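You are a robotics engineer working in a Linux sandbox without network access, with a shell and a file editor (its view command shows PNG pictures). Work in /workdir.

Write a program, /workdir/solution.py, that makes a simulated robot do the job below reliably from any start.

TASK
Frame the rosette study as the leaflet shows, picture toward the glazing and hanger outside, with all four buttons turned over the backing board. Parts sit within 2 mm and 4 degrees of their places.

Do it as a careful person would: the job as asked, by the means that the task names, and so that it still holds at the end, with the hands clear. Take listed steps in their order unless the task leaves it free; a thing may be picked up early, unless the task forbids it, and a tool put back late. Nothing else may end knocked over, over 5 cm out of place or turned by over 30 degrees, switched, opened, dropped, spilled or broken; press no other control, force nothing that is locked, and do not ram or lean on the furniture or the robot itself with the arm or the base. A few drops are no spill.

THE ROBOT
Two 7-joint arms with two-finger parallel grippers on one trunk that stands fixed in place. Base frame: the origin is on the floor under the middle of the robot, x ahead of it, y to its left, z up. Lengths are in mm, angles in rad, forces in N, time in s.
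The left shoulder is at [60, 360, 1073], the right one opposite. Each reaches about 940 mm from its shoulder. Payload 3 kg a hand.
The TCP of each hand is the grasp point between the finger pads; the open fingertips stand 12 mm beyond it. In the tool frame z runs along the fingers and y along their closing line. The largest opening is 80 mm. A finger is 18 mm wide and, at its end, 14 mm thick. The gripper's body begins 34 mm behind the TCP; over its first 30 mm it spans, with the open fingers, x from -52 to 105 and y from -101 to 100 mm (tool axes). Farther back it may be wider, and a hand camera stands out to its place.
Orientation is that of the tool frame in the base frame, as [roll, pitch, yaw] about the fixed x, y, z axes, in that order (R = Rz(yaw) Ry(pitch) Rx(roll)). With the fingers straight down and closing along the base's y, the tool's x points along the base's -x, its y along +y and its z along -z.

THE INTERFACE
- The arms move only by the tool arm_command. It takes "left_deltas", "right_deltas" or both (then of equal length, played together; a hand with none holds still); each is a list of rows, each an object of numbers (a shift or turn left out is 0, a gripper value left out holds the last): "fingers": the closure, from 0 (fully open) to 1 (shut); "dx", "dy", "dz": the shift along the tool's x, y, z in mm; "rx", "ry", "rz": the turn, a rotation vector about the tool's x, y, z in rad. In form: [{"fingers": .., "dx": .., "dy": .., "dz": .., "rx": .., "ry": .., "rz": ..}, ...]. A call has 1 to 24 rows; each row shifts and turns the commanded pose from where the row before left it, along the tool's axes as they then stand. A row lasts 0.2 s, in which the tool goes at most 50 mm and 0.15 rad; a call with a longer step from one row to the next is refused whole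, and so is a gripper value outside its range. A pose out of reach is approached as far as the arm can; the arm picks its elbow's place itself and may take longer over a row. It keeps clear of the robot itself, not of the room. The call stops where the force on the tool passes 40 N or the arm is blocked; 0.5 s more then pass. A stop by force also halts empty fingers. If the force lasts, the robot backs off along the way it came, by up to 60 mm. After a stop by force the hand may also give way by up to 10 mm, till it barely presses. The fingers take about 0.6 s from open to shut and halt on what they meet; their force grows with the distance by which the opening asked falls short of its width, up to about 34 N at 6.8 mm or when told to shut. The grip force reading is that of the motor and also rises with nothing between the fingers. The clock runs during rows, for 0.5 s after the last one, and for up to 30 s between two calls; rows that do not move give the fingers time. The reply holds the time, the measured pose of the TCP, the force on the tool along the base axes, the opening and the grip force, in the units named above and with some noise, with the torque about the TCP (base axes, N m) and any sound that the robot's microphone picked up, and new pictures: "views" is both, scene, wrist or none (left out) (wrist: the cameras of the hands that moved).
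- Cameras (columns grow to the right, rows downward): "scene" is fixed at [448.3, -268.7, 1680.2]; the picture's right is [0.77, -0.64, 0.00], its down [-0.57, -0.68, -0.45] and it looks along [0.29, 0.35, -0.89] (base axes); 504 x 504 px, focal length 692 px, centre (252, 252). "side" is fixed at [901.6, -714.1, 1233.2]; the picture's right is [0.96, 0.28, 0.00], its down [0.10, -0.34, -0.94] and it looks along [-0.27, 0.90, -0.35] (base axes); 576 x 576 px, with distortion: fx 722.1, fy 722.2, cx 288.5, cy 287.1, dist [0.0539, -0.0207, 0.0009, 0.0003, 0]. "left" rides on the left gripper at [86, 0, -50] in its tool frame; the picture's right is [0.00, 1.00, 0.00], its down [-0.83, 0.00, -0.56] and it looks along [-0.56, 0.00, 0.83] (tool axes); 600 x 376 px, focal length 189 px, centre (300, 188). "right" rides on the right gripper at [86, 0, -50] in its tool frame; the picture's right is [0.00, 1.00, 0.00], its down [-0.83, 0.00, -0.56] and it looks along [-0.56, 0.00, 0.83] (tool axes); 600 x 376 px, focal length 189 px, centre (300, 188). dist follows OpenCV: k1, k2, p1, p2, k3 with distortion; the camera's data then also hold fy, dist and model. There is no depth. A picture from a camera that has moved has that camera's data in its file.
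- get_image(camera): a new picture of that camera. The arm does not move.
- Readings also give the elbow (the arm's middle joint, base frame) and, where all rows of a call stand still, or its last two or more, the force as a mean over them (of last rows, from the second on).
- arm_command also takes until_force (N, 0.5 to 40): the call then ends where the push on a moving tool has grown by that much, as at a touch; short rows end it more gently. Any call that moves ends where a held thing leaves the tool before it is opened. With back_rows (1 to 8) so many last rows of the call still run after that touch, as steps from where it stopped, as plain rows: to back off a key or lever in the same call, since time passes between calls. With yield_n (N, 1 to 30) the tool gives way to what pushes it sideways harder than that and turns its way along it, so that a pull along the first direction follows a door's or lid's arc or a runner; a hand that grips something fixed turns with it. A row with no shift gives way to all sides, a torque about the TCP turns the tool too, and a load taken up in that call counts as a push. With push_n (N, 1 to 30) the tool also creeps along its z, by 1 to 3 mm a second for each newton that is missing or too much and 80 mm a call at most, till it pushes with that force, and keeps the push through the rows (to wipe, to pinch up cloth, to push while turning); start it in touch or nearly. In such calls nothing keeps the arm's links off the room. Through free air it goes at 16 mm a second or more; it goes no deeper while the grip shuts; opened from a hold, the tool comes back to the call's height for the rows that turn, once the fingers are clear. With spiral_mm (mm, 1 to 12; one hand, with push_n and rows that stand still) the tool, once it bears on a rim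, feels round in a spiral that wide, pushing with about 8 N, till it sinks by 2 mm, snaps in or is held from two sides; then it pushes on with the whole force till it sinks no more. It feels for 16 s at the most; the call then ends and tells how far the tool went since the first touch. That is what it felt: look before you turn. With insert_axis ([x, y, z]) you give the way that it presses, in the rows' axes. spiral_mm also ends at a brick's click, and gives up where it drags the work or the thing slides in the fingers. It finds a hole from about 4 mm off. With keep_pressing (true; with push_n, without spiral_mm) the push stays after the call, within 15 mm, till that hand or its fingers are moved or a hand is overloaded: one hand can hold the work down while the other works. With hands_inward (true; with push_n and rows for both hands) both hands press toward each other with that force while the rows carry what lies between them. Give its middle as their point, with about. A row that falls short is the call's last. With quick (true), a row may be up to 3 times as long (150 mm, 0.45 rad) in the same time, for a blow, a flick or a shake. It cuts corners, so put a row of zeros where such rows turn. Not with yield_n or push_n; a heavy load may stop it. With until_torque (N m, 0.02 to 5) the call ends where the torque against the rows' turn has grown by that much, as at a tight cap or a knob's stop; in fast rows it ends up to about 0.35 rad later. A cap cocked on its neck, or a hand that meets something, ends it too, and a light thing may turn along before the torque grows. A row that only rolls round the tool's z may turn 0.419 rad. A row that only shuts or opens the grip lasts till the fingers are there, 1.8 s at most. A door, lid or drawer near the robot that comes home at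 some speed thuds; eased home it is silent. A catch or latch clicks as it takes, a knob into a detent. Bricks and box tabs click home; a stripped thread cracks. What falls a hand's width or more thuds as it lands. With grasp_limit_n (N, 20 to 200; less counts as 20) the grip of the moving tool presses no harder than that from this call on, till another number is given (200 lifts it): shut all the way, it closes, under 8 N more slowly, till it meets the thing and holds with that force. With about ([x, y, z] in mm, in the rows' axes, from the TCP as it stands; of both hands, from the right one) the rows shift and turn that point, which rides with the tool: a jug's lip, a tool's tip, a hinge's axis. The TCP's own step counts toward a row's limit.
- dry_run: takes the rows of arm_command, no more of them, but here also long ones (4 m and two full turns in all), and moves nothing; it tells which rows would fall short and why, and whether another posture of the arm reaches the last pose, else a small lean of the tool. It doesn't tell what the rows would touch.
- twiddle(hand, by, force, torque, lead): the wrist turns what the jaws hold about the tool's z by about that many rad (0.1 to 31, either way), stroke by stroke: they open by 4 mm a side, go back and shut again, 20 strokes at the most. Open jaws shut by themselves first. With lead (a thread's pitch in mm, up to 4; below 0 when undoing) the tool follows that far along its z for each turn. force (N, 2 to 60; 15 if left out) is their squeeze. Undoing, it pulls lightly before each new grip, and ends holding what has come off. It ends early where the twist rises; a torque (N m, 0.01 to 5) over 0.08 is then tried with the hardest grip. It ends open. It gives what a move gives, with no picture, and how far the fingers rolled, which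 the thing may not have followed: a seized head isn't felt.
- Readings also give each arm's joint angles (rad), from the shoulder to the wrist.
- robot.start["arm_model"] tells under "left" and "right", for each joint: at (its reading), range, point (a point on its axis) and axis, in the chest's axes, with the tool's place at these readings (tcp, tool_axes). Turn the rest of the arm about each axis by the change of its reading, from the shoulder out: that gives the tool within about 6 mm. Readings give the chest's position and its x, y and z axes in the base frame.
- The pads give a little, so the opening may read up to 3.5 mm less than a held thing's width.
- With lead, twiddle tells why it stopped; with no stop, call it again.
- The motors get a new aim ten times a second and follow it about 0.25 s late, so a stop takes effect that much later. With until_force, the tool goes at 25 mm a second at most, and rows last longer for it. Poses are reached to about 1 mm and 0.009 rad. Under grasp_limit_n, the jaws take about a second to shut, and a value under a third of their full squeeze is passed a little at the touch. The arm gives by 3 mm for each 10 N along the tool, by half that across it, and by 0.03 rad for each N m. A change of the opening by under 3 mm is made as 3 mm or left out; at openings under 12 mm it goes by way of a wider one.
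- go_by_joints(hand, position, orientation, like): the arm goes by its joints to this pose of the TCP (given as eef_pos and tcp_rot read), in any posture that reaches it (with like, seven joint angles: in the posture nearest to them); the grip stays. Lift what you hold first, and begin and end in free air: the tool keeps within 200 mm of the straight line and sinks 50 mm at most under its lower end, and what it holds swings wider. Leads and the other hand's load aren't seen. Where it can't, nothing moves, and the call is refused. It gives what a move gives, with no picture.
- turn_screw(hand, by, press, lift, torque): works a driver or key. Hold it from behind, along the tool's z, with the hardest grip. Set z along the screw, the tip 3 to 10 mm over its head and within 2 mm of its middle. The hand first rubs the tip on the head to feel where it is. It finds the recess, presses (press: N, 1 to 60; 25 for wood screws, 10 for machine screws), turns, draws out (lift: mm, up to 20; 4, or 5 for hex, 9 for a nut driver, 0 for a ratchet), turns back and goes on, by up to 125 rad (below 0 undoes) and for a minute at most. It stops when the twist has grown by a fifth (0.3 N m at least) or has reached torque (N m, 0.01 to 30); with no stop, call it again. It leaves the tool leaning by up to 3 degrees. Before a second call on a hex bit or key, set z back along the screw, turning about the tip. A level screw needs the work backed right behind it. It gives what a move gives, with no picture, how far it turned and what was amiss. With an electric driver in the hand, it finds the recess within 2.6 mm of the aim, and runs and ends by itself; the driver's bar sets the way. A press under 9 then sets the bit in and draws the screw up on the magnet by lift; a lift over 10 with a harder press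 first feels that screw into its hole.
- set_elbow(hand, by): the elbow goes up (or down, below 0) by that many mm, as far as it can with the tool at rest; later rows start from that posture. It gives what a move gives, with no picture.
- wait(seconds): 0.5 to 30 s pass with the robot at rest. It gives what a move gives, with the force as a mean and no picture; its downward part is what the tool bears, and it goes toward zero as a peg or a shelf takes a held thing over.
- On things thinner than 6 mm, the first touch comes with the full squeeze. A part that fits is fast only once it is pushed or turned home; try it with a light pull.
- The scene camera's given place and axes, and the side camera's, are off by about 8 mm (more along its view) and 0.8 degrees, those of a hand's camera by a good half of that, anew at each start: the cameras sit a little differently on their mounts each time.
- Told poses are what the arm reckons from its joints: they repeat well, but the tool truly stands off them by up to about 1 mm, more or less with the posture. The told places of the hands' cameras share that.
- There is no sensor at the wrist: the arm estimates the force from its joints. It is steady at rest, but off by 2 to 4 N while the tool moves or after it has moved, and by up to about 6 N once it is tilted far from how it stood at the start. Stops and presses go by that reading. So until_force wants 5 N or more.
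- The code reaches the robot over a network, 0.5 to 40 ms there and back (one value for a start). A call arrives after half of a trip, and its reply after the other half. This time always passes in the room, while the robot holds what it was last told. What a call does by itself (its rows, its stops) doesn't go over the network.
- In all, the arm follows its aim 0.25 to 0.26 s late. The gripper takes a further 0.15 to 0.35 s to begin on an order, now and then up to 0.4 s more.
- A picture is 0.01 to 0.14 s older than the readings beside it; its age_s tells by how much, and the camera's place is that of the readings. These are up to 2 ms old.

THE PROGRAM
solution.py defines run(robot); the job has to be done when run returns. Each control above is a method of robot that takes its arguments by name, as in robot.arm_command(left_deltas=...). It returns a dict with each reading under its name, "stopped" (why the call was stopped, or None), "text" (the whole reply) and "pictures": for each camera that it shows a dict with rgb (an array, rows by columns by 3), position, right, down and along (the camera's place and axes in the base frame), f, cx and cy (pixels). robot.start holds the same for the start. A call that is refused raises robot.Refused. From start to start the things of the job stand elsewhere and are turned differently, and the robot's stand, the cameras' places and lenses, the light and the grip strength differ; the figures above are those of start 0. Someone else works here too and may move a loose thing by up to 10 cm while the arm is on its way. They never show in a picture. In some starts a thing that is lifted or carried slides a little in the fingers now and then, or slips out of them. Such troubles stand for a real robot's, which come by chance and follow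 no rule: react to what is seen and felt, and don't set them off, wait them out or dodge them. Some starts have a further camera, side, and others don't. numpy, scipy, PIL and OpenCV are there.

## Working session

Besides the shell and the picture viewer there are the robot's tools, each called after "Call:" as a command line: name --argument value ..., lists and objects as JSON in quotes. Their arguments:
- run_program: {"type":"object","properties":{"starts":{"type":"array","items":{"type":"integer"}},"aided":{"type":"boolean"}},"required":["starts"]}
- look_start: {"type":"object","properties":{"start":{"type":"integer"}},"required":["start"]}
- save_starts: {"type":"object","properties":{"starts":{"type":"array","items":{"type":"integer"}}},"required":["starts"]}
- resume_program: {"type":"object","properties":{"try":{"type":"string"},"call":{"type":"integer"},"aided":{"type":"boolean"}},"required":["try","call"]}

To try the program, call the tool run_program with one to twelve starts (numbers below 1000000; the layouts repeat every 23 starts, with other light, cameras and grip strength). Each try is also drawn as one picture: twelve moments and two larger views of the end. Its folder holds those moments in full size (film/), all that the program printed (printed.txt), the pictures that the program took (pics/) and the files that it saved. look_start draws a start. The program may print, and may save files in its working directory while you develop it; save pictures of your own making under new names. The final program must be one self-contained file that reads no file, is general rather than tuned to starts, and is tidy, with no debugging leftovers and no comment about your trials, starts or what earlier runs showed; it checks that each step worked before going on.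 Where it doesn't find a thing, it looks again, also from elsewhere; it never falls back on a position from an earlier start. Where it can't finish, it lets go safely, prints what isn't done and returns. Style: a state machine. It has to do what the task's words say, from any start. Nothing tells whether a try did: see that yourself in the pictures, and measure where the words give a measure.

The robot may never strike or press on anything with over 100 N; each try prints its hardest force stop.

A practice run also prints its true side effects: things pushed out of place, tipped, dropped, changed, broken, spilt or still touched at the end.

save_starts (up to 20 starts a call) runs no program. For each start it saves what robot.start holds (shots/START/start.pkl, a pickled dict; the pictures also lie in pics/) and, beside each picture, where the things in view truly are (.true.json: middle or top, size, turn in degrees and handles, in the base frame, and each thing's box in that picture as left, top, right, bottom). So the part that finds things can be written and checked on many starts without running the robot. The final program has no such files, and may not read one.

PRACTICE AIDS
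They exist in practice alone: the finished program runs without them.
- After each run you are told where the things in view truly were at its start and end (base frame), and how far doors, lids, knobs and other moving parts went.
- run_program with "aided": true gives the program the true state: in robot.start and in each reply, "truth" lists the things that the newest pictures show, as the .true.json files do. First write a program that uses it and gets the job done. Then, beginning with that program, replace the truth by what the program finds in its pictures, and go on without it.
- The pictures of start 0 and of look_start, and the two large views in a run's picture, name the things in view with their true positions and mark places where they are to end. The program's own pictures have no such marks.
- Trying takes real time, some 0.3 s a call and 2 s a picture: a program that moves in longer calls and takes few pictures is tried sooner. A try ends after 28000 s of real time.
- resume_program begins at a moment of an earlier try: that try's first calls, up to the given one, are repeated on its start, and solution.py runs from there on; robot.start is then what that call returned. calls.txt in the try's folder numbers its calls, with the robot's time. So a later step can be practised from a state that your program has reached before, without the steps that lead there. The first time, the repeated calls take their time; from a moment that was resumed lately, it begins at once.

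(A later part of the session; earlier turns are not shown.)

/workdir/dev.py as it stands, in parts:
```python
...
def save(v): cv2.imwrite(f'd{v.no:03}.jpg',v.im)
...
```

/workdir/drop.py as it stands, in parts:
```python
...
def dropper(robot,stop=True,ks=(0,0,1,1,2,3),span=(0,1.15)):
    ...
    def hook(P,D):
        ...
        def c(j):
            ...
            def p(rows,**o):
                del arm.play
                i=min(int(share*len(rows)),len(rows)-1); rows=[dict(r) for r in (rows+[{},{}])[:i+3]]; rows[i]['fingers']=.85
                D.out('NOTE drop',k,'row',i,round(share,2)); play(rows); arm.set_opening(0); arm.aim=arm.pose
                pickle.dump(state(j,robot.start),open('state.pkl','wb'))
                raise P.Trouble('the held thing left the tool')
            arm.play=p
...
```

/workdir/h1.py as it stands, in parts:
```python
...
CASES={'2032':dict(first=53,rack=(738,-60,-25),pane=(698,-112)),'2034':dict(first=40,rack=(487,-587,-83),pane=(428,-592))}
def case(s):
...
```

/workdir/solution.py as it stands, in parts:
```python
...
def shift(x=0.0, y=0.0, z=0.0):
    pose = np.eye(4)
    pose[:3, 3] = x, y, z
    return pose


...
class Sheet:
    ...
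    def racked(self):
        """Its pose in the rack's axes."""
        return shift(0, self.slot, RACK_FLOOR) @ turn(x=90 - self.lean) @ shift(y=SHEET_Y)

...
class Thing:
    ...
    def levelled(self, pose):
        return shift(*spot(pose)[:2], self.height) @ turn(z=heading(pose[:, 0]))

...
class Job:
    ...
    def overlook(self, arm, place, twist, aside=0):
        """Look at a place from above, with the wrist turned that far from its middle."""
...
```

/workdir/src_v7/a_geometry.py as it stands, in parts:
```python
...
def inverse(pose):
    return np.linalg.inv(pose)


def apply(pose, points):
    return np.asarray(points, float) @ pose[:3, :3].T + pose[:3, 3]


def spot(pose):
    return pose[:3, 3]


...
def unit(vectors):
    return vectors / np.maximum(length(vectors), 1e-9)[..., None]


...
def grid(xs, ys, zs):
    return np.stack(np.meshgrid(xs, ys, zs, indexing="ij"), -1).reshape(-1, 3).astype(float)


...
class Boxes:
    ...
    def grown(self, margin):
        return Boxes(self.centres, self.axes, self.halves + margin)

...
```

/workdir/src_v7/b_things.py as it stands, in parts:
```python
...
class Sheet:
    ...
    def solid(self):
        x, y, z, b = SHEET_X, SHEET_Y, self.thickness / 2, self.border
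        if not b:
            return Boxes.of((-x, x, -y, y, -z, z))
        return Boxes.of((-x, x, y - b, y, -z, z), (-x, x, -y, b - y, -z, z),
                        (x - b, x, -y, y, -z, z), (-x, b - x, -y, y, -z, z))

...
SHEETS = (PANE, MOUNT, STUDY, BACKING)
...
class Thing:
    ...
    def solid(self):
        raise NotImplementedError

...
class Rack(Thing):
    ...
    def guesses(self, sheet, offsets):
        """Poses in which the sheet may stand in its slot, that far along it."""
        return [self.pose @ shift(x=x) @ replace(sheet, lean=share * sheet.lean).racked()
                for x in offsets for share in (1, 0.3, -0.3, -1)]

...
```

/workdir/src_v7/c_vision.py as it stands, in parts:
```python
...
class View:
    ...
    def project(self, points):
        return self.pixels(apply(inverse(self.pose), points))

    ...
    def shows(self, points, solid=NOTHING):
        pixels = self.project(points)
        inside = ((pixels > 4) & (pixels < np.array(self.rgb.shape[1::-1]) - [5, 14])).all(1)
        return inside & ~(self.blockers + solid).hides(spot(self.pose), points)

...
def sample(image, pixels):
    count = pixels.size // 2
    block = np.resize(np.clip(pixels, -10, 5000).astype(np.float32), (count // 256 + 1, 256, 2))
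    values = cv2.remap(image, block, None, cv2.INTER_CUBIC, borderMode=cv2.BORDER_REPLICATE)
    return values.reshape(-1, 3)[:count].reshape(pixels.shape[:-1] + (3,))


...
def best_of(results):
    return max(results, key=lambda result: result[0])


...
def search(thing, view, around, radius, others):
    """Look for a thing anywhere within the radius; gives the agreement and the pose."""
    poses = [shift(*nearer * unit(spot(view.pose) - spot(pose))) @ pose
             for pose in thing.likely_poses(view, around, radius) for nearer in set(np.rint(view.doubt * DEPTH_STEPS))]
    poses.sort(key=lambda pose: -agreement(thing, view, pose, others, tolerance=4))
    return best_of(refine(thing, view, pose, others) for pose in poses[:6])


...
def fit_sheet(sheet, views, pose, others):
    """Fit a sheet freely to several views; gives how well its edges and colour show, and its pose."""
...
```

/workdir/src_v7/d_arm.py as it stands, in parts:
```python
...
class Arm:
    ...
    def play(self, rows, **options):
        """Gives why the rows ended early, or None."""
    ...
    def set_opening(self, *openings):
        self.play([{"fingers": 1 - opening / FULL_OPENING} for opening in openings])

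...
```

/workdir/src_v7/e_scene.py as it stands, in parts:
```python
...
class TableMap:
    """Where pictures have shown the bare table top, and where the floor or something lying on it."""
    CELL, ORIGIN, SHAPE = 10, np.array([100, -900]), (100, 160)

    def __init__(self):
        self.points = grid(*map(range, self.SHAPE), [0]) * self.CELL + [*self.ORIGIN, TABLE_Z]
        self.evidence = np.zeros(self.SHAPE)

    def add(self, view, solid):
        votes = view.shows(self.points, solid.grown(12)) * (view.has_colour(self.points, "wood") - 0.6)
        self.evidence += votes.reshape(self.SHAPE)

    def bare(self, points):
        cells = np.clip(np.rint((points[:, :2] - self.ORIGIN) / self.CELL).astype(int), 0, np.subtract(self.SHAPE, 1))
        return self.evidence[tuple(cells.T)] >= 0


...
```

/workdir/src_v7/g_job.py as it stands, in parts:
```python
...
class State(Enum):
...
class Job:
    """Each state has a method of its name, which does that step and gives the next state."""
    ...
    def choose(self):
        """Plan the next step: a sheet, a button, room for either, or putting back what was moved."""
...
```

View /workdir/m.png

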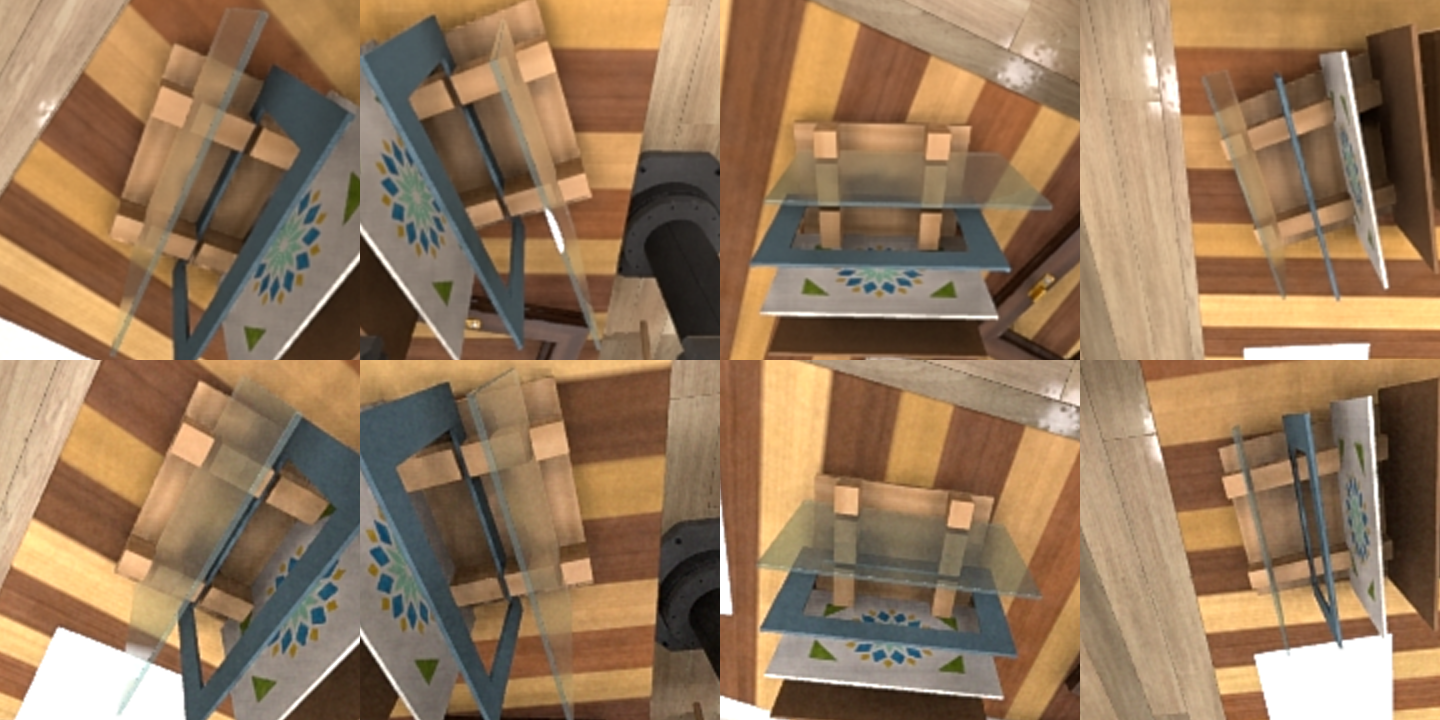

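```bash
cd /workdir && grep -H "stopped in row.*left the tool" runs/*/printed.txt | sed 's/; the comm.*//; s/printed.txt://; s/the held thing//' | cut -c6-100; echo; for f in $(grep -l "stopped in row.*left the tool" runs/*/out.txt); do echo $f $(grep -B12 -m1 "left the tool" $f | grep -E "PICK|TIP_UP|BUTTON|DRAG" | tail -1 | cut -c12-50) "|" $(grep "NOTE fallen" $f | sed -n 2p | cut -c12-150); done; ls drops | wc -l; ls runs/*/state.pkl | wc -l
```

```text
011_start16/pick: the right hand fell short: stopped in row 4 (right hand):  left the tool
015_start11/carry: the right hand fell short: stopped in row 5 (right hand):  left the tool
016_start15/pick: the left hand fell short: stopped in row 4 (left hand):  left the tool
033_start1002/pick: the right hand fell short: stopped in row 5 (right hand):  left the tool
033_start1003/pick: the right hand fell short: stopped in row 4 (right hand):  left the tool
034_start1002/pick: stopped in row 5 (right hand):  left the tool
038_start1045/pick: stopped in row 4 (right hand):  left the tool
039_start2025/pick: stopped in row 4 (left hand):  left the tool
039_start2032/pick: stopped in row 5 (right hand):  left the tool
039_start2034/pick: stopped in row 4 (right hand):  left the tool

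runs/011_start16/out.txt PICK backing board right u42 g0 h180 |
runs/015_start11/out.txt PICK glazing pane right u42 g0 h180 |
runs/016_start15/out.txt PICK window mount left u-42 g-15 h0 |
runs/033_start1002/out.txt PICK window mount right u-42 g-15 h0 | NOTE fallen 0.64 [797.1 -82.3 820.4] yaw -31 tilt 88 true [796.0, -82.0, 821.0] yaw -31.0 tilt 88 z [768.0, 874.0]
runs/033_start1003/out.txt PICK glazing pane right u-42 g-15 h0 | NOTE fallen 0.88 [ 824. -110.4 821.7] yaw -19 tilt 87 true [797.0, -176.0, 821.0] yaw -19.0 tilt 94 z [768.0, 874.0]
runs/034_start1002/out.txt PICK rosette study right u-42 g-15 h0 | NOTE fallen 0.74 [816.9 -46.9 822. ] yaw -32 tilt 87 true [817.0, -46.0, 821.0] yaw -32.0 tilt 94 z [768.0, 874.0]
runs/038_start1045/out.txt PICK backing board right u-42 g0 h0 | NOTE fallen 0.89 [ 537.5 -573.3 821. ] yaw -83 tilt 87 true [538.0, -574.0, 821.0] yaw -83.0 tilt 94 z [768.0, 874.0]
20
23
```

```bash
cd /workdir && cat > lift.py <<'E'
"""practice only: lets the sheet go late in the lift, and logs all four views of the search."""
import zlib,numpy as np,dev as D,prog as P
def make(robot,times=(3,0,0,0),upto=1,allviews=True):
    rng=np.random.default_rng(zlib.crc32(robot.start['pictures']['scene']['rgb'].tobytes())); left=list(times)
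    def hook(P,D):
        lift=P.Job.lift; choose=P.Job.choose
        P.Job.choose=lambda j: P.State.FINISH if len(j.frame.sheets)>=upto else choose(j)
        def l(j,plan):
            k=P.SHEETS.index(plan.sheet); arm=plan.arm
            if not left[k] or plan is not j.plan: return lift(j,plan)
            left[k]-=1; play=arm.play
            def p(rows,**o):
                if len(rows)<4: return play(rows,**o)
                del arm.play
                rows=[dict(r) for r in rows+[{}]]; i=int(rng.choice((0,0,1,1,2))); rows[i]['fingers']=.9
                D.out('NOTE drop',k,'row',i); play(rows); arm.set_opening(0); arm.aim=arm.pose
                return 'the held thing left the tool'
            arm.play=p
            return lift(j,plan)
        P.Job.lift=l
    return hook
def run(robot): 
    hook=make(robot)
    def h(P,D): hook(P,D); P.MOST_TROUBLES=4
    D.run(robot,h)
E
cat > h2.py <<'E'
"""tint of the pane: inside against outside"""
from h1 import *
def spots(m): return np.vstack([P.grid(range(-66,67,12),(-53-m,53+m),[0]),P.grid((-75-m,75+m),range(-36,37,12),[0])])
def red(v,pts):
    r,g,b=P.sample(v.rgb,v.project(pts)).T+4; return np.log(r/g),np.log(r/b)
def show(tag,v,p,others):
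    i,o=P.apply(p,spots(-7)),P.apply(p,spots(7)); m=v.shows(i,others)
    (a,c),(b,d)=red(v,i[m]),red(v,o[m]); e=P.unit(P.apply(P.inverse(p),P.spot(v.pose)))
    print(tag,f'cos {abs(e[2]):.2f} n {m.sum()} rg in',np.percentile(a,[10,50,90]),'drg',np.percentile(b-a,[10,25,50,90]),'drb',np.percentile(d-c,[10,25,50,90]))
for s in CASES:
    sc,vs,c=case(s); vs=vs[:4]; others=sc.solid().grown(-1)
    import time; t=time.time()
    R=[P.fit_sheet(P.replace(P.PANE,colour='brown'),vs[:2],g,others) for g in sc.rack.guesses(P.PANE,range(-18,19,6))]; print(time.time()-t,np.array(sorted(r[0] for r in R)))
    _,p=P.best_of(R); print(P.spot(p))
    for v in vs: show(s,v,p,others)
E
python3 h2.py
```

```text
0.5468425750732422 [0.27 0.4  0.4  0.4  0.46 0.47 0.48 0.48 0.48 0.48 0.49 0.49 0.5  0.53 0.53 0.53 0.55 0.57 0.6  0.61 0.61 0.62 0.64 0.69 0.7  0.74 0.81 0.86]
[ 697.52 -112.32  820.88]
2032 cos 0.12 n 36 rg in [0.12 0.24 0.33] drg [-0.03  0.02  0.05  0.14] drb [0.02 0.05 0.1  0.25]
2032 cos 0.08 n 36 rg in [0.08 0.23 0.26] drg [-0.04 -0.    0.01  0.08] drb [-0.07 -0.02  0.01  0.16]
2032 cos 0.30 n 36 rg in [0.08 0.17 0.25] drg [0.02 0.06 0.12 0.27] drb [0.09 0.13 0.28 0.41]
2032 cos 0.14 n 38 rg in [0.15 0.24 0.34] drg [0.   0.01 0.02 0.12] drb [-0.03 -0.01  0.03  0.2 ]
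0.5184421539306641 [0.24 0.26 0.28 0.29 0.3  0.3  0.3  0.32 0.32 0.33 0.35 0.36 0.36 0.43 0.43 0.44 0.47 0.52 0.57 0.59 0.59 0.62 0.63 0.64 0.68 0.68 0.86 0.87]
[ 427.79 -590.44  821.57]
2034 cos 0.22 n 38 rg in [-0.03  0.17  0.23] drg [-0.18  0.03  0.04  0.12] drb [-0.38  0.01  0.05  0.24]
2034 cos 0.15 n 38 rg in [0.14 0.21 0.27] drg [-0.03  0.02  0.03  0.12] drb [-0.03  0.    0.07  0.2 ]
2034 cos 0.38 n 36 rg in [0.05 0.12 0.16] drg [0.07 0.1  0.15 0.29] drb [0.11 0.19 0.26 0.44]
2034 cos 0.03 n 38 rg in [0.07 0.11 0.15] drg [-0.01  0.01  0.03  0.2 ] drb [-0.07  0.01  0.03  0.53]
```

```bash
cd /workdir && cat >> lift.py <<'E'
def collect(robot):
    hook=make(robot,times=(3,0,0,0))
    def h(P,D):
        hook(P,D); count=[0]
        def seek(j):
            arm,f=j.plan.arm,j.fallen; ns=[]; arm.set_opening(80); count[0]+=1
            for tw,height in ((70,30),(-70,30),(0,90),(110,150)):
                ns.append(j.overlook(arm,P.spot(f.levelled(f.pose))+[0,0,height+30],tw*arm.outward).no)
            t=D.T[f.sheet.name]; loc=P.apply(P.inverse(j.rack.pose),t['centre'])
            D.out('NOTE case',ns,loc,t['yaw'],t['tilt'],t['foot_top_z']); np.save(f'last{ns[0]}.npy',f.pose)
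            if abs(loc[2]-61)>1 or abs(loc[1]-f.sheet.slot)>7 or count[0]==3: return P.State.FINISH
            j.rack.sheets[f.sheet]=P.shift(x=loc[0])@f.sheet.racked(); f.pose=None
            return P.State.CHOOSE
        P.Job.seek=seek; P.Job.finish=lambda j: None; P.print=lambda *a: D.out('PRINT',*a)
    D.run(robot,h)
E
printf "import sys; sys.path.insert(0,'/workdir')\nfrom lift import collect as run\n" > solution.py
```

```text
(no output)
```

Call:
run_program --starts '[1100,1101,1102,1103,1104,1105,1106,1107,1108,1109]' --aided true

```text
start 1100: the program ran to its end; ended at 135 s after 98 calls; force stops 0; side effects: none; picture: runs/041_start1100/film.png
truly, at the start (base frame, mm): picture frame middle [442.0, -304.0, 769.0], turned -94.0 degrees; glazing pane middle [381.0, -644.0, 821.0], turned -73.0 degrees; window mount middle [417.0, -633.0, 821.0], turned -73.0 degrees; rosette study middle [450.0, -623.0, 821.0], turned -73.0 degrees; backing board middle [486.0, -613.0, 821.0], turned -73.0 degrees; framing rack middle [438.0, -627.0, 797.0], turned -73.0 degrees; right turn button middle [447.0, -393.0, 782.0], turned to 0.0 degrees (shut 0.0, open 90.0); front turn button middle [376.0, -310.0, 782.0], turned to 0.0 degrees (shut 0.0, open 90.0); back turn button middle [508.0, -299.0, 782.0], turned to 0.0 degrees (shut 0.0, open 90.0); left turn button middle [438.0, -216.0, 782.0], turned to 0.0 degrees (shut 0.0, open 90.0); framing leaflet middle [665.0, -305.0, 893.0], turned -90.0 degrees; blank sheet middle [430.0, -860.0, 760.0], its own corners [[349.0, -783.0, 761.0], [361.0, -948.0, 761.0], [511.0, -937.0, 761.0], [499.0, -772.0, 761.0]], 100% lying open
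truly, at the end (base frame, mm): picture frame middle [442.0, -304.0, 769.0], turned -94.0 degrees; glazing pane middle [383.0, -644.0, 821.0], turned -73.0 degrees; window mount middle [419.0, -633.0, 821.0], turned -73.0 degrees; rosette study middle [452.0, -623.0, 821.0], turned -73.0 degrees; backing board middle [487.0, -612.0, 821.0], turned -73.0 degrees; framing rack middle [440.0, -627.0, 797.0], turned -73.0 degrees; blank sheet middle [430.0, -860.0, 760.0], its own corners [[349.0, -783.0, 761.0], [361.0, -948.0, 761.0], [511.0, -937.0, 761.0], [499.0, -772.0, 761.0]], 100% lying open; right turn button middle [447.0, -393.0, 782.0], turned to 0.0 degrees (shut 0.0, open 90.0); front turn button middle [376.0, -310.0, 782.0], turned to 0.0 degrees (shut 0.0, open 90.0); paper towel middle [670.0, -795.0, 760.0], its own corners [[617.0, -714.0, 761.0], [590.0, -851.0, 760.0], [723.0, -877.0, 760.0], [749.0, -739.0, 761.0]], 100% lying open
truly, parts that move: right turn button turns from 0 (shut) to 90 (open) degrees: 0 at the start, 0 to 0 on the way, 0 at the end; front turn button turns from 0 (shut) to 90 (open) degrees: 0 at the start, 0 to 0 on the way, 0 at the end; back turn button turns from 0 (shut) to 90 (open) degrees: 0 at the start, 0 to 0 on the way, 0 at the end; left turn button turns from 0 (shut) to 90 (open) degrees: 0 at the start, 0 to 0 on the way, 0 at the end; brush drawer slides from 0 (shut) to 300 (open) mm: 0 at the start, 0 to 0 on the way, 0 at the end; mixing flap turns from 0 (shut) to 180 (open) degrees: 180 at the start, 180 to 180 on the way, 180 at the end

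start 1101: the program ran to its end; ended at 128 s after 92 calls; force stops 0; side effects: fr glazing on the floor; picture: runs/041_start1101/film.png
truly, at the start (base frame, mm): picture frame middle [622.0, 64.0, 769.0], turned -66.0 degrees; glazing pane middle [803.0, -182.0, 821.0], turned -41.0 degrees; window mount middle [828.0, -154.0, 821.0], turned -41.0 degrees; rosette study middle [851.0, -128.0, 821.0], turned -41.0 degrees; backing board middle [875.0, -100.0, 821.0], turned -41.0 degrees; left turn button middle [578.0, 140.0, 782.0], turned to 0.0 degrees (shut 0.0, open 90.0); back turn button middle [679.0, 99.0, 782.0], turned to 0.0 degrees (shut 0.0, open 90.0); front turn button middle [566.0, 28.0, 782.0], turned to 0.0 degrees (shut 0.0, open 90.0); framing leaflet middle [827.0, 184.0, 893.0], turned -45.0 degrees; right turn button middle [667.0, -13.0, 782.0], turned to 0.0 degrees (shut 0.0, open 90.0); brush drawer middle [676.0, 96.0, 648.0], slid to 0.0 (shut 0.0, open 300.0)
truly, at the end (base frame, mm): picture frame middle [622.0, 64.0, 769.0], turned -66.0 degrees; glazing pane middle [705.0, -260.0, 1.0], turned -102.0 degrees; window mount middle [825.0, -157.0, 821.0], turned -40.0 degrees; rosette study middle [848.0, -130.0, 821.0], turned -40.0 degrees; backing board middle [872.0, -102.0, 821.0], turned -40.0 degrees; framing rack middle [842.0, -137.0, 797.0], turned -40.0 degrees; right turn button middle [667.0, -13.0, 782.0], turned to 0.0 degrees (shut 0.0, open 90.0); front turn button middle [566.0, 28.0, 782.0], turned to 0.0 degrees (shut 0.0, open 90.0); back turn button middle [679.0, 99.0, 782.0], turned to 0.0 degrees (shut 0.0, open 90.0); small watercolour block cover middle [493.0, 834.0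, 872.0], turned to -0.0 degrees (shut 0.0, open 180.0); small watercolour block middle [495.0, 835.0, 865.0], turned -53.0 degrees; framing leaflet middle [827.0, 184.0, 893.0], turned -45.0 degrees; blank sheet middle [1054.0, -374.0, 760.0], its own corners [[942.0, -377.0, 761.0], [1067.0, -485.0, 761.0], [1165.0, -372.0, 761.0], [1041.0, -264.0, 761.0]], 100% lying open
truly, parts that move: left turn button turns from 0 (shut) to 90 (open) degrees: 0 at the start, 0 to 0 on the way, 0 at the end; back turn button turns from 0 (shut) to 90 (open) degrees: 0 at the start, 0 to 0 on the way, 0 at the end; front turn button turns from 0 (shut) to 90 (open) degrees: 0 at the start, 0 to 0 on the way, 0 at the end; right turn button turns from 0 (shut) to 90 (open) degrees: 0 at the start, 0 to 0 on the way, 0 at the end; brush drawer slides from 0 (shut) to 300 (open) mm: 0 at the start, 0 to 0 on the way, 0 at the end; small watercolour block cover turns from 0 (shut) to 180 (open) degrees: -0 at the start, -0 to -0 on the way, -0 at the end

start 1102: the program ran to its end; ended at 99 s after 68 calls; force stops 0; side effects: fr glazing on the floor; picture: runs/041_start1102/film.png
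truly, at the start (base frame, mm): picture frame middle [633.0, 118.0, 769.0], turned 163.0 degrees; glazing pane middle [750.0, -79.0, 821.0], turned -63.0 degrees; window mount middle [784.0, -62.0, 821.0], turned -63.0 degrees; rosette study middle [814.0, -46.0, 821.0], turned -63.0 degrees; backing board middle [847.0, -29.0, 821.0], turned -63.0 degrees; front turn button middle [643.0, 184.0, 782.0], turned to 0.0 degrees (shut 0.0, open 90.0); framing leaflet middle [756.0, 325.0, 893.0], turned -45.0 degrees; right turn button middle [546.0, 135.0, 782.0], turned to 0.0 degrees (shut 0.0, open 90.0); back turn button middle [623.0, 52.0, 782.0], turned to 0.0 degrees (shut 0.0, open 90.0); left turn button middle [720.0, 102.0, 782.0], turned to 0.0 degrees (shut 0.0, open 90.0); brush drawer middle [605.0, 238.0, 648.0], slid to 0.0 (shut 0.0, open 300.0); framing rack middle [803.0, -51.0, 797.0], turned -63.0 degrees
truly, at the end (base frame, mm): picture frame middle [633.0, 118.0, 769.0], turned 163.0 degrees; glazing pane middle [520.0, -280.0, 1.0], turned -25.0 degrees; window mount middle [775.0, -66.0, 821.0], turned -63.0 degrees; rosette study middle [809.0, -48.0, 821.0], turned -63.0 degrees; backing board middle [842.0, -30.0, 821.0], turned -63.0 degrees; framing rack middle [801.0, -52.0, 797.0], turned -63.0 degrees; back turn button middle [623.0, 52.0, 782.0], turned to 0.0 degrees (shut 0.0, open 90.0); left turn button middle [720.0, 102.0, 782.0], turned to 0.0 degrees (shut 0.0, open 90.0); right turn button middle [546.0, 135.0, 782.0], turned to 0.0 degrees (shut 0.0, open 90.0); front turn button middle [643.0, 184.0, 782.0], turned to 0.0 degrees (shut 0.0, open 90.0); framing leaflet middle [756.0, 325.0, 893.0], turned -45.0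 degrees; blank sheet middle [983.0, -233.0, 760.0], its own corners [[872.0, -235.0, 761.0], [996.0, -344.0, 761.0], [1094.0, -230.0, 761.0], [970.0, -122.0, 761.0]], 100% lying open
truly, parts that move: front turn button turns from 0 (shut) to 90 (open) degrees: 0 at the start, 0 to 0 on the way, 0 at the end; right turn button turns from 0 (shut) to 90 (open) degrees: 0 at the start, 0 to 0 on the way, 0 at the end; back turn button turns from 0 (shut) to 90 (open) degrees: 0 at the start, 0 to 0 on the way, 0 at the end; left turn button turns from 0 (shut) to 90 (open) degrees: 0 at the start, 0 to 0 on the way, 0 at the end; brush drawer slides from 0 (shut) to 300 (open) mm: 0 at the start, 0 to 0 on the way, 0 at the end; mixing flap turns from 0 (shut) to 180 (open) degrees: 180 at the start, 180 to 180 on the way, 180 at the end

start 1103: the program ran to its end; ended at 121 s after 71 calls; force stops 0; side effects: none; picture: runs/041_start1103/film.png
truly, at the start (base frame, mm): picture frame middle [736.0, 130.0, 769.0], turned -112.0 degrees; glazing pane middle [710.0, -114.0, 821.0], turned -105.0 degrees; window mount middle [746.0, -123.0, 821.0], turned -105.0 degrees; rosette study middle [780.0, -132.0, 821.0], turned -105.0 degrees; backing board middle [815.0, -142.0, 821.0], turned -105.0 degrees; left turn button middle [760.0, 215.0, 782.0], turned to 0.0 degrees (shut 0.0, open 90.0); blank sheet middle [730.0, -360.0, 760.0], its own corners [[649.0, -283.0, 761.0], [661.0, -448.0, 761.0], [810.0, -437.0, 761.0], [799.0, -273.0, 761.0]], 100% lying open; front turn button middle [671.0, 145.0, 782.0], turned to 0.0 degrees (shut 0.0, open 90.0); framing rack middle [768.0, -129.0, 797.0], turned -105.0 degrees; back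 turn button middle [801.0, 115.0, 782.0], turned to 0.0 degrees (shut 0.0, open 90.0); right turn button middle [713.0, 44.0, 782.0], turned to 0.0 degrees (shut 0.0, open 90.0); framing leaflet middle [965.0, 195.0, 893.0], turned -90.0 degrees; brush drawer middle [796.0, 240.0, 648.0], slid to 0.0 (shut 0.0, open 300.0); paper towel middle [970.0, -295.0, 760.0], its own corners [[917.0, -214.0, 761.0], [890.0, -351.0, 760.0], [1023.0, -377.0, 760.0], [1049.0, -239.0, 761.0]], 100% lying open; mixing flap middle [990.0, -365.0, 772.0], turned to 180.0 degrees (shut 0.0, open 180.0)
truly, at the end (base frame, mm): picture frame middle [679.0, 115.0, 769.0], turned -111.0 degrees; glazing pane middle [734.0, -120.0, 840.0], turned -105.0 degrees; window mount middle [747.0, -124.0, 821.0], turned -105.0 degrees; rosette study middle [780.0, -133.0, 821.0], turned -105.0 degrees; backing board middle [816.0, -142.0, 821.0], turned -105.0 degrees; framing rack middle [768.0, -129.0, 797.0], turned -105.0 degrees; right turn button middle [656.0, 29.0, 782.0], turned to 0.0 degrees (shut 0.0, open 90.0); back turn button middle [744.0, 100.0, 782.0], turned to 0.0 degrees (shut 0.0, open 90.0); front turn button middle [613.0, 129.0, 782.0], turned to -0.0 degrees (shut 0.0, open 90.0); blank sheet middle [730.0, -360.0, 760.0], its own corners [[649.0, -283.0, 761.0], [661.0, -448.0, 761.0], [810.0, -437.0, 761.0], [799.0, -273.0, 761.0]], 100% lying open; left turn button middle [701.0, 201.0, 782.0], turned to 0.0 degrees (shut 0.0, open 90.0); paper towel middle [970.0, -295.0, 760.0], its own corners [[917.0, -214.0, 761.0], [890.0, -351.0, 760.0], [1023.0, -377.0, 760.0], [1049.0, -239.0, 761.0]], 100% lying open; flower painting middle [1043.0, -120.0, 761.0],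 its own corners [[964.0, -38.0, 762.0], [975.0, -207.0, 763.0], [1120.0, -200.0, 762.0], [1114.0, -35.0, 762.0]], 100% lying open
truly, parts that move: left turn button turns from 0 (shut) to 90 (open) degrees: 0 at the start, 0 to 0 on the way, 0 at the end; front turn button turns from 0 (shut) to 90 (open) degrees: 0 at the start, 0 to 0.1 on the way, -0 at the end; back turn button turns from 0 (shut) to 90 (open) degrees: 0 at the start, 0 to 0 on the way, 0 at the end; right turn button turns from 0 (shut) to 90 (open) degrees: 0 at the start, 0 to 0 on the way, 0 at the end; brush drawer slides from 0 (shut) to 300 (open) mm: 0 at the start, 0 to 0 on the way, 0 at the end; mixing flap turns from 0 (shut) to 180 (open) degrees: 180 at the start, 180 to 180 on the way, 180 at the end

start 1104: the program ran to its end; ended at 139 s after 95 calls; force stops 0; side effects: fr glazing on the floor; picture: runs/041_start1104/film.png
truly, at the start (base frame, mm): picture frame middle [651.0, 113.0, 769.0], turned 39.0 degrees; glazing pane middle [787.0, -103.0, 821.0], turned -52.0 degrees; window mount middle [816.0, -80.0, 821.0], turned -52.0 degrees; rosette study middle [844.0, -59.0, 821.0], turned -52.0 degrees; backing board middle [873.0, -36.0, 821.0], turned -52.0 degrees; back turn button middle [602.0, 158.0, 782.0], turned to 0.0 degrees (shut 0.0, open 90.0); right turn button middle [713.0, 176.0, 782.0], turned to 0.0 degrees (shut 0.0, open 90.0); left turn button middle [589.0, 50.0, 782.0], turned to 0.0 degrees (shut 0.0, open 90.0); framing leaflet middle [802.0, 285.0, 893.0], turned -45.0 degrees; front turn button middle [701.0, 68.0, 782.0], turned to 0.0 degrees (shut 0.0, open 90.0); brush drawer middle [640.0, 202.0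, 648.0], slid to 0.0 (shut 0.0, open 300.0); framing rack middle [834.0, -67.0, 797.0], turned -52.0 degrees
truly, at the end (base frame, mm): picture frame middle [651.0, 113.0, 769.0], turned 39.0 degrees; glazing pane middle [593.0, -266.0, 1.0], turned -11.0 degrees; window mount middle [814.0, -82.0, 821.0], turned -52.0 degrees; rosette study middle [838.0, -63.0, 821.0], turned -52.0 degrees; backing board middle [868.0, -40.0, 821.0], turned -52.0 degrees; framing rack middle [831.0, -69.0, 797.0], turned -52.0 degrees; front turn button middle [701.0, 68.0, 782.0], turned to 0.0 degrees (shut 0.0, open 90.0); left turn button middle [589.0, 50.0, 782.0], turned to 0.0 degrees (shut 0.0, open 90.0); right turn button middle [713.0, 176.0, 782.0], turned to 0.0 degrees (shut 0.0, open 90.0); back turn button middle [602.0, 158.0, 782.0], turned to 0.0 degrees (shut 0.0, open 90.0); blank sheet middle [1018.0, -269.0, 760.0], its own corners [[907.0, -271.0, 761.0], [1031.0, -379.0, 761.0], [1130.0, -266.0, 761.0], [1005.0, -158.0, 761.0]], 100% lying open
truly, parts that move: back turn button turns from 0 (shut) to 90 (open) degrees: 0 at the start, 0 to 0 on the way, 0 at the end; right turn button turns from 0 (shut) to 90 (open) degrees: 0 at the start, 0 to 0 on the way, 0 at the end; left turn button turns from 0 (shut) to 90 (open) degrees: 0 at the start, 0 to 0 on the way, 0 at the end; front turn button turns from 0 (shut) to 90 (open) degrees: 0 at the start, 0 to 0 on the way, 0 at the end; brush drawer slides from 0 (shut) to 300 (open) mm: 0 at the start, 0 to 0 on the way, 0 at the end; mixing flap turns from 0 (shut) to 180 (open) degrees: 180 at the start, 180 to 180 on the way, 180 at the end

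start 1105: the program ran to its end; ended at 128 s after 92 calls; force stops 0; side effects: none; picture: runs/041_start1105/film.png
truly, at the start (base frame, mm): picture frame middle [595.0, 159.0, 769.0], turned -38.0 degrees; glazing pane middle [720.0, -40.0, 821.0], turned -45.0 degrees; window mount middle [747.0, -13.0, 821.0], turned -45.0 degrees; rosette study middle [771.0, 11.0, 821.0], turned -45.0 degrees; backing board middle [797.0, 38.0, 821.0], turned -45.0 degrees; framing leaflet middle [721.0, 361.0, 893.0], turned -45.0 degrees; back turn button middle [628.0, 217.0, 782.0], turned to 0.0 degrees (shut 0.0, open 90.0); left turn button middle [520.0, 205.0, 782.0], turned to 0.0 degrees (shut 0.0, open 90.0); right turn button middle [671.0, 112.0, 782.0], turned to 0.0 degrees (shut 0.0, open 90.0); front turn button middle [563.0, 101.0, 782.0], turned to 0.0 degrees (shut 0.0, open 90.0); framing rack middle [762.0, 2.0, 797.0], turned -45.0 degrees; brush drawer middle [570.0, 273.0, 648.0], slid to 0.0 (shut 0.0, open 300.0)
truly, at the end (base frame, mm): picture frame middle [595.0, 159.0, 769.0], turned -38.0 degrees; glazing pane middle [729.0, -51.0, 821.0], turned -44.0 degrees; window mount middle [749.0, -11.0, 821.0], turned -44.0 degrees; rosette study middle [773.0, 13.0, 821.0], turned -44.0 degrees; backing board middle [799.0, 40.0, 821.0], turned -44.0 degrees; framing rack middle [764.0, 4.0, 797.0], turned -44.0 degrees; right turn button middle [671.0, 112.0, 782.0], turned to 0.0 degrees (shut 0.0, open 90.0); front turn button middle [563.0, 101.0, 782.0], turned to 0.0 degrees (shut 0.0, open 90.0); back turn button middle [628.0, 217.0, 782.0], turned to 0.0 degrees (shut 0.0, open 90.0); left turn button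 middle [520.0, 205.0, 782.0], turned to 0.0 degrees (shut 0.0, open 90.0); blank sheet middle [948.0, -198.0, 760.0], its own corners [[836.0, -200.0, 761.0], [961.0, -308.0, 761.0], [1059.0, -195.0, 761.0], [934.0, -87.0, 761.0]], 100% lying open
truly, parts that move: back turn button turns from 0 (shut) to 90 (open) degrees: 0 at the start, 0 to 0 on the way, 0 at the end; left turn button turns from 0 (shut) to 90 (open) degrees: 0 at the start, 0 to 0 on the way, 0 at the end; right turn button turns from 0 (shut) to 90 (open) degrees: 0 at the start, 0 to 0 on the way, 0 at the end; front turn button turns from 0 (shut) to 90 (open) degrees: 0 at the start, 0 to 0 on the way, 0 at the end; brush drawer slides from 0 (shut) to 300 (open) mm: 0 at the start, 0 to 0 on the way, 0 at the end; mixing flap turns from 0 (shut) to 180 (open) degrees: 180 at the start, 180 to 180 on the way, 180 at the end

start 1106: the program ran to its end; ended at 133 s after 94 calls; force stops 0; side effects: none; picture: runs/041_start1106/film.png
truly, at the start (base frame, mm): picture frame middle [572.0, 40.0, 769.0], turned -60.0 degrees; glazing pane middle [774.0, -221.0, 821.0], turned -11.0 degrees; window mount middle [781.0, -184.0, 821.0], turned -11.0 degrees; rosette study middle [788.0, -150.0, 821.0], turned -11.0 degrees; backing board middle [795.0, -114.0, 821.0], turned -11.0 degrees; left turn button middle [519.0, 112.0, 782.0], turned to 0.0 degrees (shut 0.0, open 90.0); framing leaflet middle [721.0, 219.0, 893.0], turned -45.0 degrees; back turn button middle [624.0, 82.0, 782.0], turned to 0.0 degrees (shut 0.0, open 90.0); front turn button middle [519.0, -1.0, 782.0], turned to 0.0 degrees (shut 0.0, open 90.0); right turn button middle [624.0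, -31.0, 782.0], turned to 0.0 degrees (shut 0.0, open 90.0); framing rack middle [786.0, -162.0, 797.0], turned -11.0 degrees; brush drawer middle [570.0, 132.0, 648.0], slid to 0.0 (shut 0.0, open 300.0)
truly, at the end (base frame, mm): picture frame middle [572.0, 40.0, 769.0], turned -60.0 degrees; glazing pane middle [772.0, -223.0, 821.0], turned -12.0 degrees; window mount middle [782.0, -186.0, 821.0], turned -12.0 degrees; rosette study middle [788.0, -155.0, 821.0], turned -12.0 degrees; backing board middle [795.0, -119.0, 821.0], turned -12.0 degrees; framing rack middle [786.0, -165.0, 797.0], turned -12.0 degrees; blank sheet middle [948.0, -339.0, 760.0], its own corners [[836.0, -342.0, 761.0], [961.0, -450.0, 761.0], [1059.0, -337.0, 761.0], [935.0, -228.0, 761.0]], 100% lying open; right turn button middle [624.0, -31.0, 782.0], turned to 0.0 degrees (shut 0.0, open 90.0); paper towel middle [1071.0, -123.0, 760.0], its own corners [[976.0, -103.0, 761.0], [1055.0, -219.0, 760.0], [1166.0, -144.0, 760.0], [1088.0, -28.0, 761.0]], 100% lying open; front turn button middle [519.0, -1.0, 782.0], turned to 0.0 degrees (shut 0.0, open 90.0); back turn button middle [624.0, 82.0, 782.0], turned to 0.0 degrees (shut 0.0, open 90.0); small watercolour block middle [389.0, 870.0, 865.0], turned -53.0 degrees
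truly, parts that move: left turn button turns from 0 (shut) to 90 (open) degrees: 0 at the start, 0 to 0 on the way, 0 at the end; back turn button turns from 0 (shut) to 90 (open) degrees: 0 at the start, 0 to 0 on the way, 0 at the end; front turn button turns from 0 (shut) to 90 (open) degrees: 0 at the start, 0 to 0 on the way, 0 at the end; right turn button turns from 0 (shut) to 90 (open) degrees: 0 at the start, 0 to 0 on the way, 0 at the end; brush drawer slides from 0 (shut) to 300 (open) mm: 0 at the start, 0 to 0 on the way, 0 at the end; mixing flap turns from 0 (shut) to 180 (open) degrees: 180 at the start, 180 to 180 on the way, 180 at the end; small watercolour block cover turns from 0 (shut) to 180 (open) degrees: -0 at the start, -0 to -0 on the way, -0 at the end

start 1107: the program ran to its end; ended at 129 s after 94 calls; force stops 0; side effects: none; picture: runs/041_start1107/film.png
truly, at the start (base frame, mm): picture frame middle [693.0, -87.0, 769.0], turned -143.0 degrees; glazing pane middle [815.0, -272.0, 821.0], turned -40.0 degrees; window mount middle [840.0, -243.0, 821.0], turned -40.0 degrees; rosette study middle [862.0, -217.0, 821.0], turned -40.0 degrees; backing board middle [886.0, -189.0, 821.0], turned -40.0 degrees; right turn button middle [628.0, -148.0, 782.0], turned to 0.0 degrees (shut 0.0, open 90.0); front turn button middle [646.0, -40.0, 782.0], turned to 0.0 degrees (shut 0.0, open 90.0); back turn button middle [740.0, -135.0, 782.0], turned to 0.0 degrees (shut 0.0, open 90.0)
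truly, at the end (base frame, mm): picture frame middle [693.0, -87.0, 769.0], turned -143.0 degrees; glazing pane middle [815.0, -274.0, 821.0], turned -40.0 degrees; window mount middle [839.0, -244.0, 821.0], turned -40.0 degrees; rosette study middle [861.0, -218.0, 821.0], turned -40.0 degrees; backing board middle [885.0, -189.0, 821.0], turned -40.0 degrees; framing rack middle [853.0, -227.0, 797.0], turned -40.0 degrees; back turn button middle [740.0, -135.0, 782.0], turned to 0.0 degrees (shut 0.0, open 90.0); right turn button middle [628.0, -148.0, 782.0], turned to 0.0 degrees (shut 0.0, open 90.0); left turn button middle [758.0, -27.0, 782.0], turned to 0.0 degrees (shut 0.0, open 90.0); front turn button middle [646.0, -40.0, 782.0], turned to 0.0 degrees (shut 0.0, open 90.0); small watercolour block cover middle [458.0, 798.0, 872.0], turned to -0.0 degrees (shut 0.0, open 180.0); small watercolour block middle [459.0, 799.0, 865.0], turned -53.0 degrees; blank sheet middle [1018.0, -410.0, 760.0], its own corners [[907.0, -412.0, 761.0], [1032.0, -520.0, 761.0], [1130.0, -407.0, 761.0], [1005.0, -299.0, 761.0]], 100% lying open
truly, parts that move: right turn button turns from 0 (shut) to 90 (open) degrees: 0 at the start, 0 to 0 on the way, 0 at the end; front turn button turns from 0 (shut) to 90 (open) degrees: 0 at the start, 0 to 0 on the way, 0 at the end; back turn button turns from 0 (shut) to 90 (open) degrees: 0 at the start, 0 to 0 on the way, 0 at the end; small watercolour block cover turns from 0 (shut) to 180 (open) degrees: -0 at the start, -0 to -0 on the way, -0 at the end; left turn button turns from 0 (shut) to 90 (open) degrees: 0 at the start, 0 to 0 on the way, 0 at the end; brush drawer slides from 0 (shut) to 300 (open) mm: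 0 at the start, 0 to 0 on the way, 0 at the end

start 1108: the program ran to its end; ended at 134 s after 92 calls; force stops 0; side effects: none; picture: runs/041_start1108/film.png
truly, at the start (base frame, mm): picture frame middle [661.0, 1.0, 769.0], turned 124.0 degrees; glazing pane middle [810.0, -198.0, 821.0], turned -67.0 degrees; window mount middle [844.0, -183.0, 821.0], turned -67.0 degrees; rosette study middle [876.0, -169.0, 821.0], turned -67.0 degrees; backing board middle [910.0, -155.0, 821.0], turned -67.0 degrees; framing leaflet middle [792.0, 219.0, 893.0], turned -45.0 degrees; front turn button middle [710.0, 46.0, 782.0], turned to 0.0 degrees (shut 0.0, open 90.0); right turn button middle [604.0, 69.0, 782.0], turned to 0.0 degrees (shut 0.0, open 90.0); back turn button middle [612.0, -44.0, 782.0], turned to 0.0 degrees (shut 0.0, open 90.0); left turn button middle [718.0, -66.0, 782.0], turned to 0.0 degrees (shut 0.0, open 90.0); framing rack middle [865.0, -174.0, 797.0], turned -67.0 degrees
truly, at the end (base frame, mm): picture frame middle [661.0, 1.0, 769.0], turned 124.0 degrees; glazing pane middle [810.0, -202.0, 821.0], turned -67.0 degrees; window mount middle [843.0, -184.0, 821.0], turned -67.0 degrees; rosette study middle [871.0, -171.0, 821.0], turned -67.0 degrees; backing board middle [905.0, -156.0, 821.0], turned -67.0 degrees; framing rack middle [863.0, -175.0, 797.0], turned -67.0 degrees; left turn button middle [718.0, -66.0, 782.0], turned to 0.0 degrees (shut 0.0, open 90.0); back turn button middle [612.0, -44.0, 782.0], turned to 0.0 degrees (shut 0.0, open 90.0); front turn button middle [710.0, 46.0, 782.0], turned to 0.0 degrees (shut 0.0, open 90.0); blank sheet middle [1018.0, -339.0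, 760.0], its own corners [[907.0, -342.0, 761.0], [1031.0, -450.0, 761.0], [1130.0, -336.0, 761.0], [1005.0, -228.0, 761.0]], 100% lying open; right turn button middle [604.0, 69.0, 782.0], turned to 0.0 degrees (shut 0.0, open 90.0); small watercolour block cover middle [458.0, 869.0, 872.0], turned to -0.0 degrees (shut 0.0, open 180.0)
truly, parts that move: front turn button turns from 0 (shut) to 90 (open) degrees: 0 at the start, 0 to 0 on the way, 0 at the end; right turn button turns from 0 (shut) to 90 (open) degrees: 0 at the start, 0 to 0 on the way, 0 at the end; back turn button turns from 0 (shut) to 90 (open) degrees: 0 at the start, 0 to 0 on the way, 0 at the end; left turn button turns from 0 (shut) to 90 (open) degrees: 0 at the start, 0 to 0 on the way, 0 at the end; small watercolour block cover turns from 0 (shut) to 180 (open) degrees: -0 at the start, -0 to -0 on the way, -0 at the end; brush drawer slides from 0 (shut) to 300 (open) mm: 0 at the start, 0 to 0 on the way, 0 at the end; mixing flap turns from 0 (shut) to 180 (open) degrees: 180 at the start, 180 to 180 on the way, 180 at the end

start 1109: the program ran to its end; ended at 73 s after 43 calls; force stops 0; side effects: none; picture: runs/041_start1109/film.png
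truly, at the start (base frame, mm): picture frame middle [486.0, -218.0, 769.0], turned -155.0 degrees; glazing pane middle [443.0, -498.0, 821.0], turned -72.0 degrees; window mount middle [479.0, -487.0, 821.0], turned -72.0 degrees; rosette study middle [511.0, -476.0, 821.0], turned -72.0 degrees; backing board middle [547.0, -465.0, 821.0], turned -72.0 degrees; front turn button middle [449.0, -162.0, 782.0], turned to 0.0 degrees (shut 0.0, open 90.0); left turn button middle [561.0, -171.0, 782.0], turned to 0.0 degrees (shut 0.0, open 90.0); right turn button middle [411.0, -264.0, 782.0], turned to 0.0 degrees (shut 0.0, open 90.0); back turn button middle [523.0, -273.0, 782.0], turned to 0.0 degrees (shut 0.0, open 90.0); blank sheet middle [480.0, -810.0, 760.0], its own corners [[399.0, -733.0, 761.0], [411.0, -898.0, 761.0], [561.0, -887.0, 761.0], [549.0, -722.0, 761.0]], 100% lying open; framing leaflet middle [726.0, -258.0, 893.0], turned -90.0 degrees
truly, at the end (base frame, mm): picture frame middle [486.0, -218.0, 769.0], turned -155.0 degrees; glazing pane middle [466.0, -493.0, 840.0], turned -72.0 degrees; window mount middle [479.0, -487.0, 821.0], turned -72.0 degrees; rosette study middle [511.0, -476.0, 821.0], turned -72.0 degrees; backing board middle [546.0, -465.0, 821.0], turned -72.0 degrees; framing rack middle [499.0, -480.0, 797.0], turned -72.0 degrees; right turn button middle [411.0, -264.0, 782.0], turned to 0.0 degrees (shut 0.0, open 90.0); back turn button middle [523.0, -273.0, 782.0], turned to 0.0 degrees (shut 0.0, open 90.0); framing leaflet middle [726.0, -258.0, 893.0], turned -90.0 degrees; blank sheet middle [480.0, -810.0, 760.0], its own corners [[399.0, -733.0, 761.0], [411.0, -898.0, 761.0], [561.0, -887.0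, 761.0], [549.0, -722.0, 761.0]], 100% lying open; front turn button middle [449.0, -162.0, 782.0], turned to 0.0 degrees (shut 0.0, open 90.0); left turn button middle [561.0, -171.0, 782.0], turned to 0.0 degrees (shut 0.0, open 90.0)
truly, parts that move: front turn button turns from 0 (shut) to 90 (open) degrees: 0 at the start, 0 to 0 on the way, 0 at the end; left turn button turns from 0 (shut) to 90 (open) degrees: 0 at the start, 0 to 0 on the way, 0 at the end; right turn button turns from 0 (shut) to 90 (open) degrees: 0 at the start, 0 to 0 on the way, 0 at the end; back turn button turns from 0 (shut) to 90 (open) degrees: 0 at the start, 0 to 0 on the way, 0 at the end; brush drawer slides from 0 (shut) to 300 (open) mm: 0 at the start, 0 to 0 on the way, 0 at the end; mixing flap turns from 0 (shut) to 180 (open) degrees: 180 at the start, 180 to 180 on the way, 180 at the end
```

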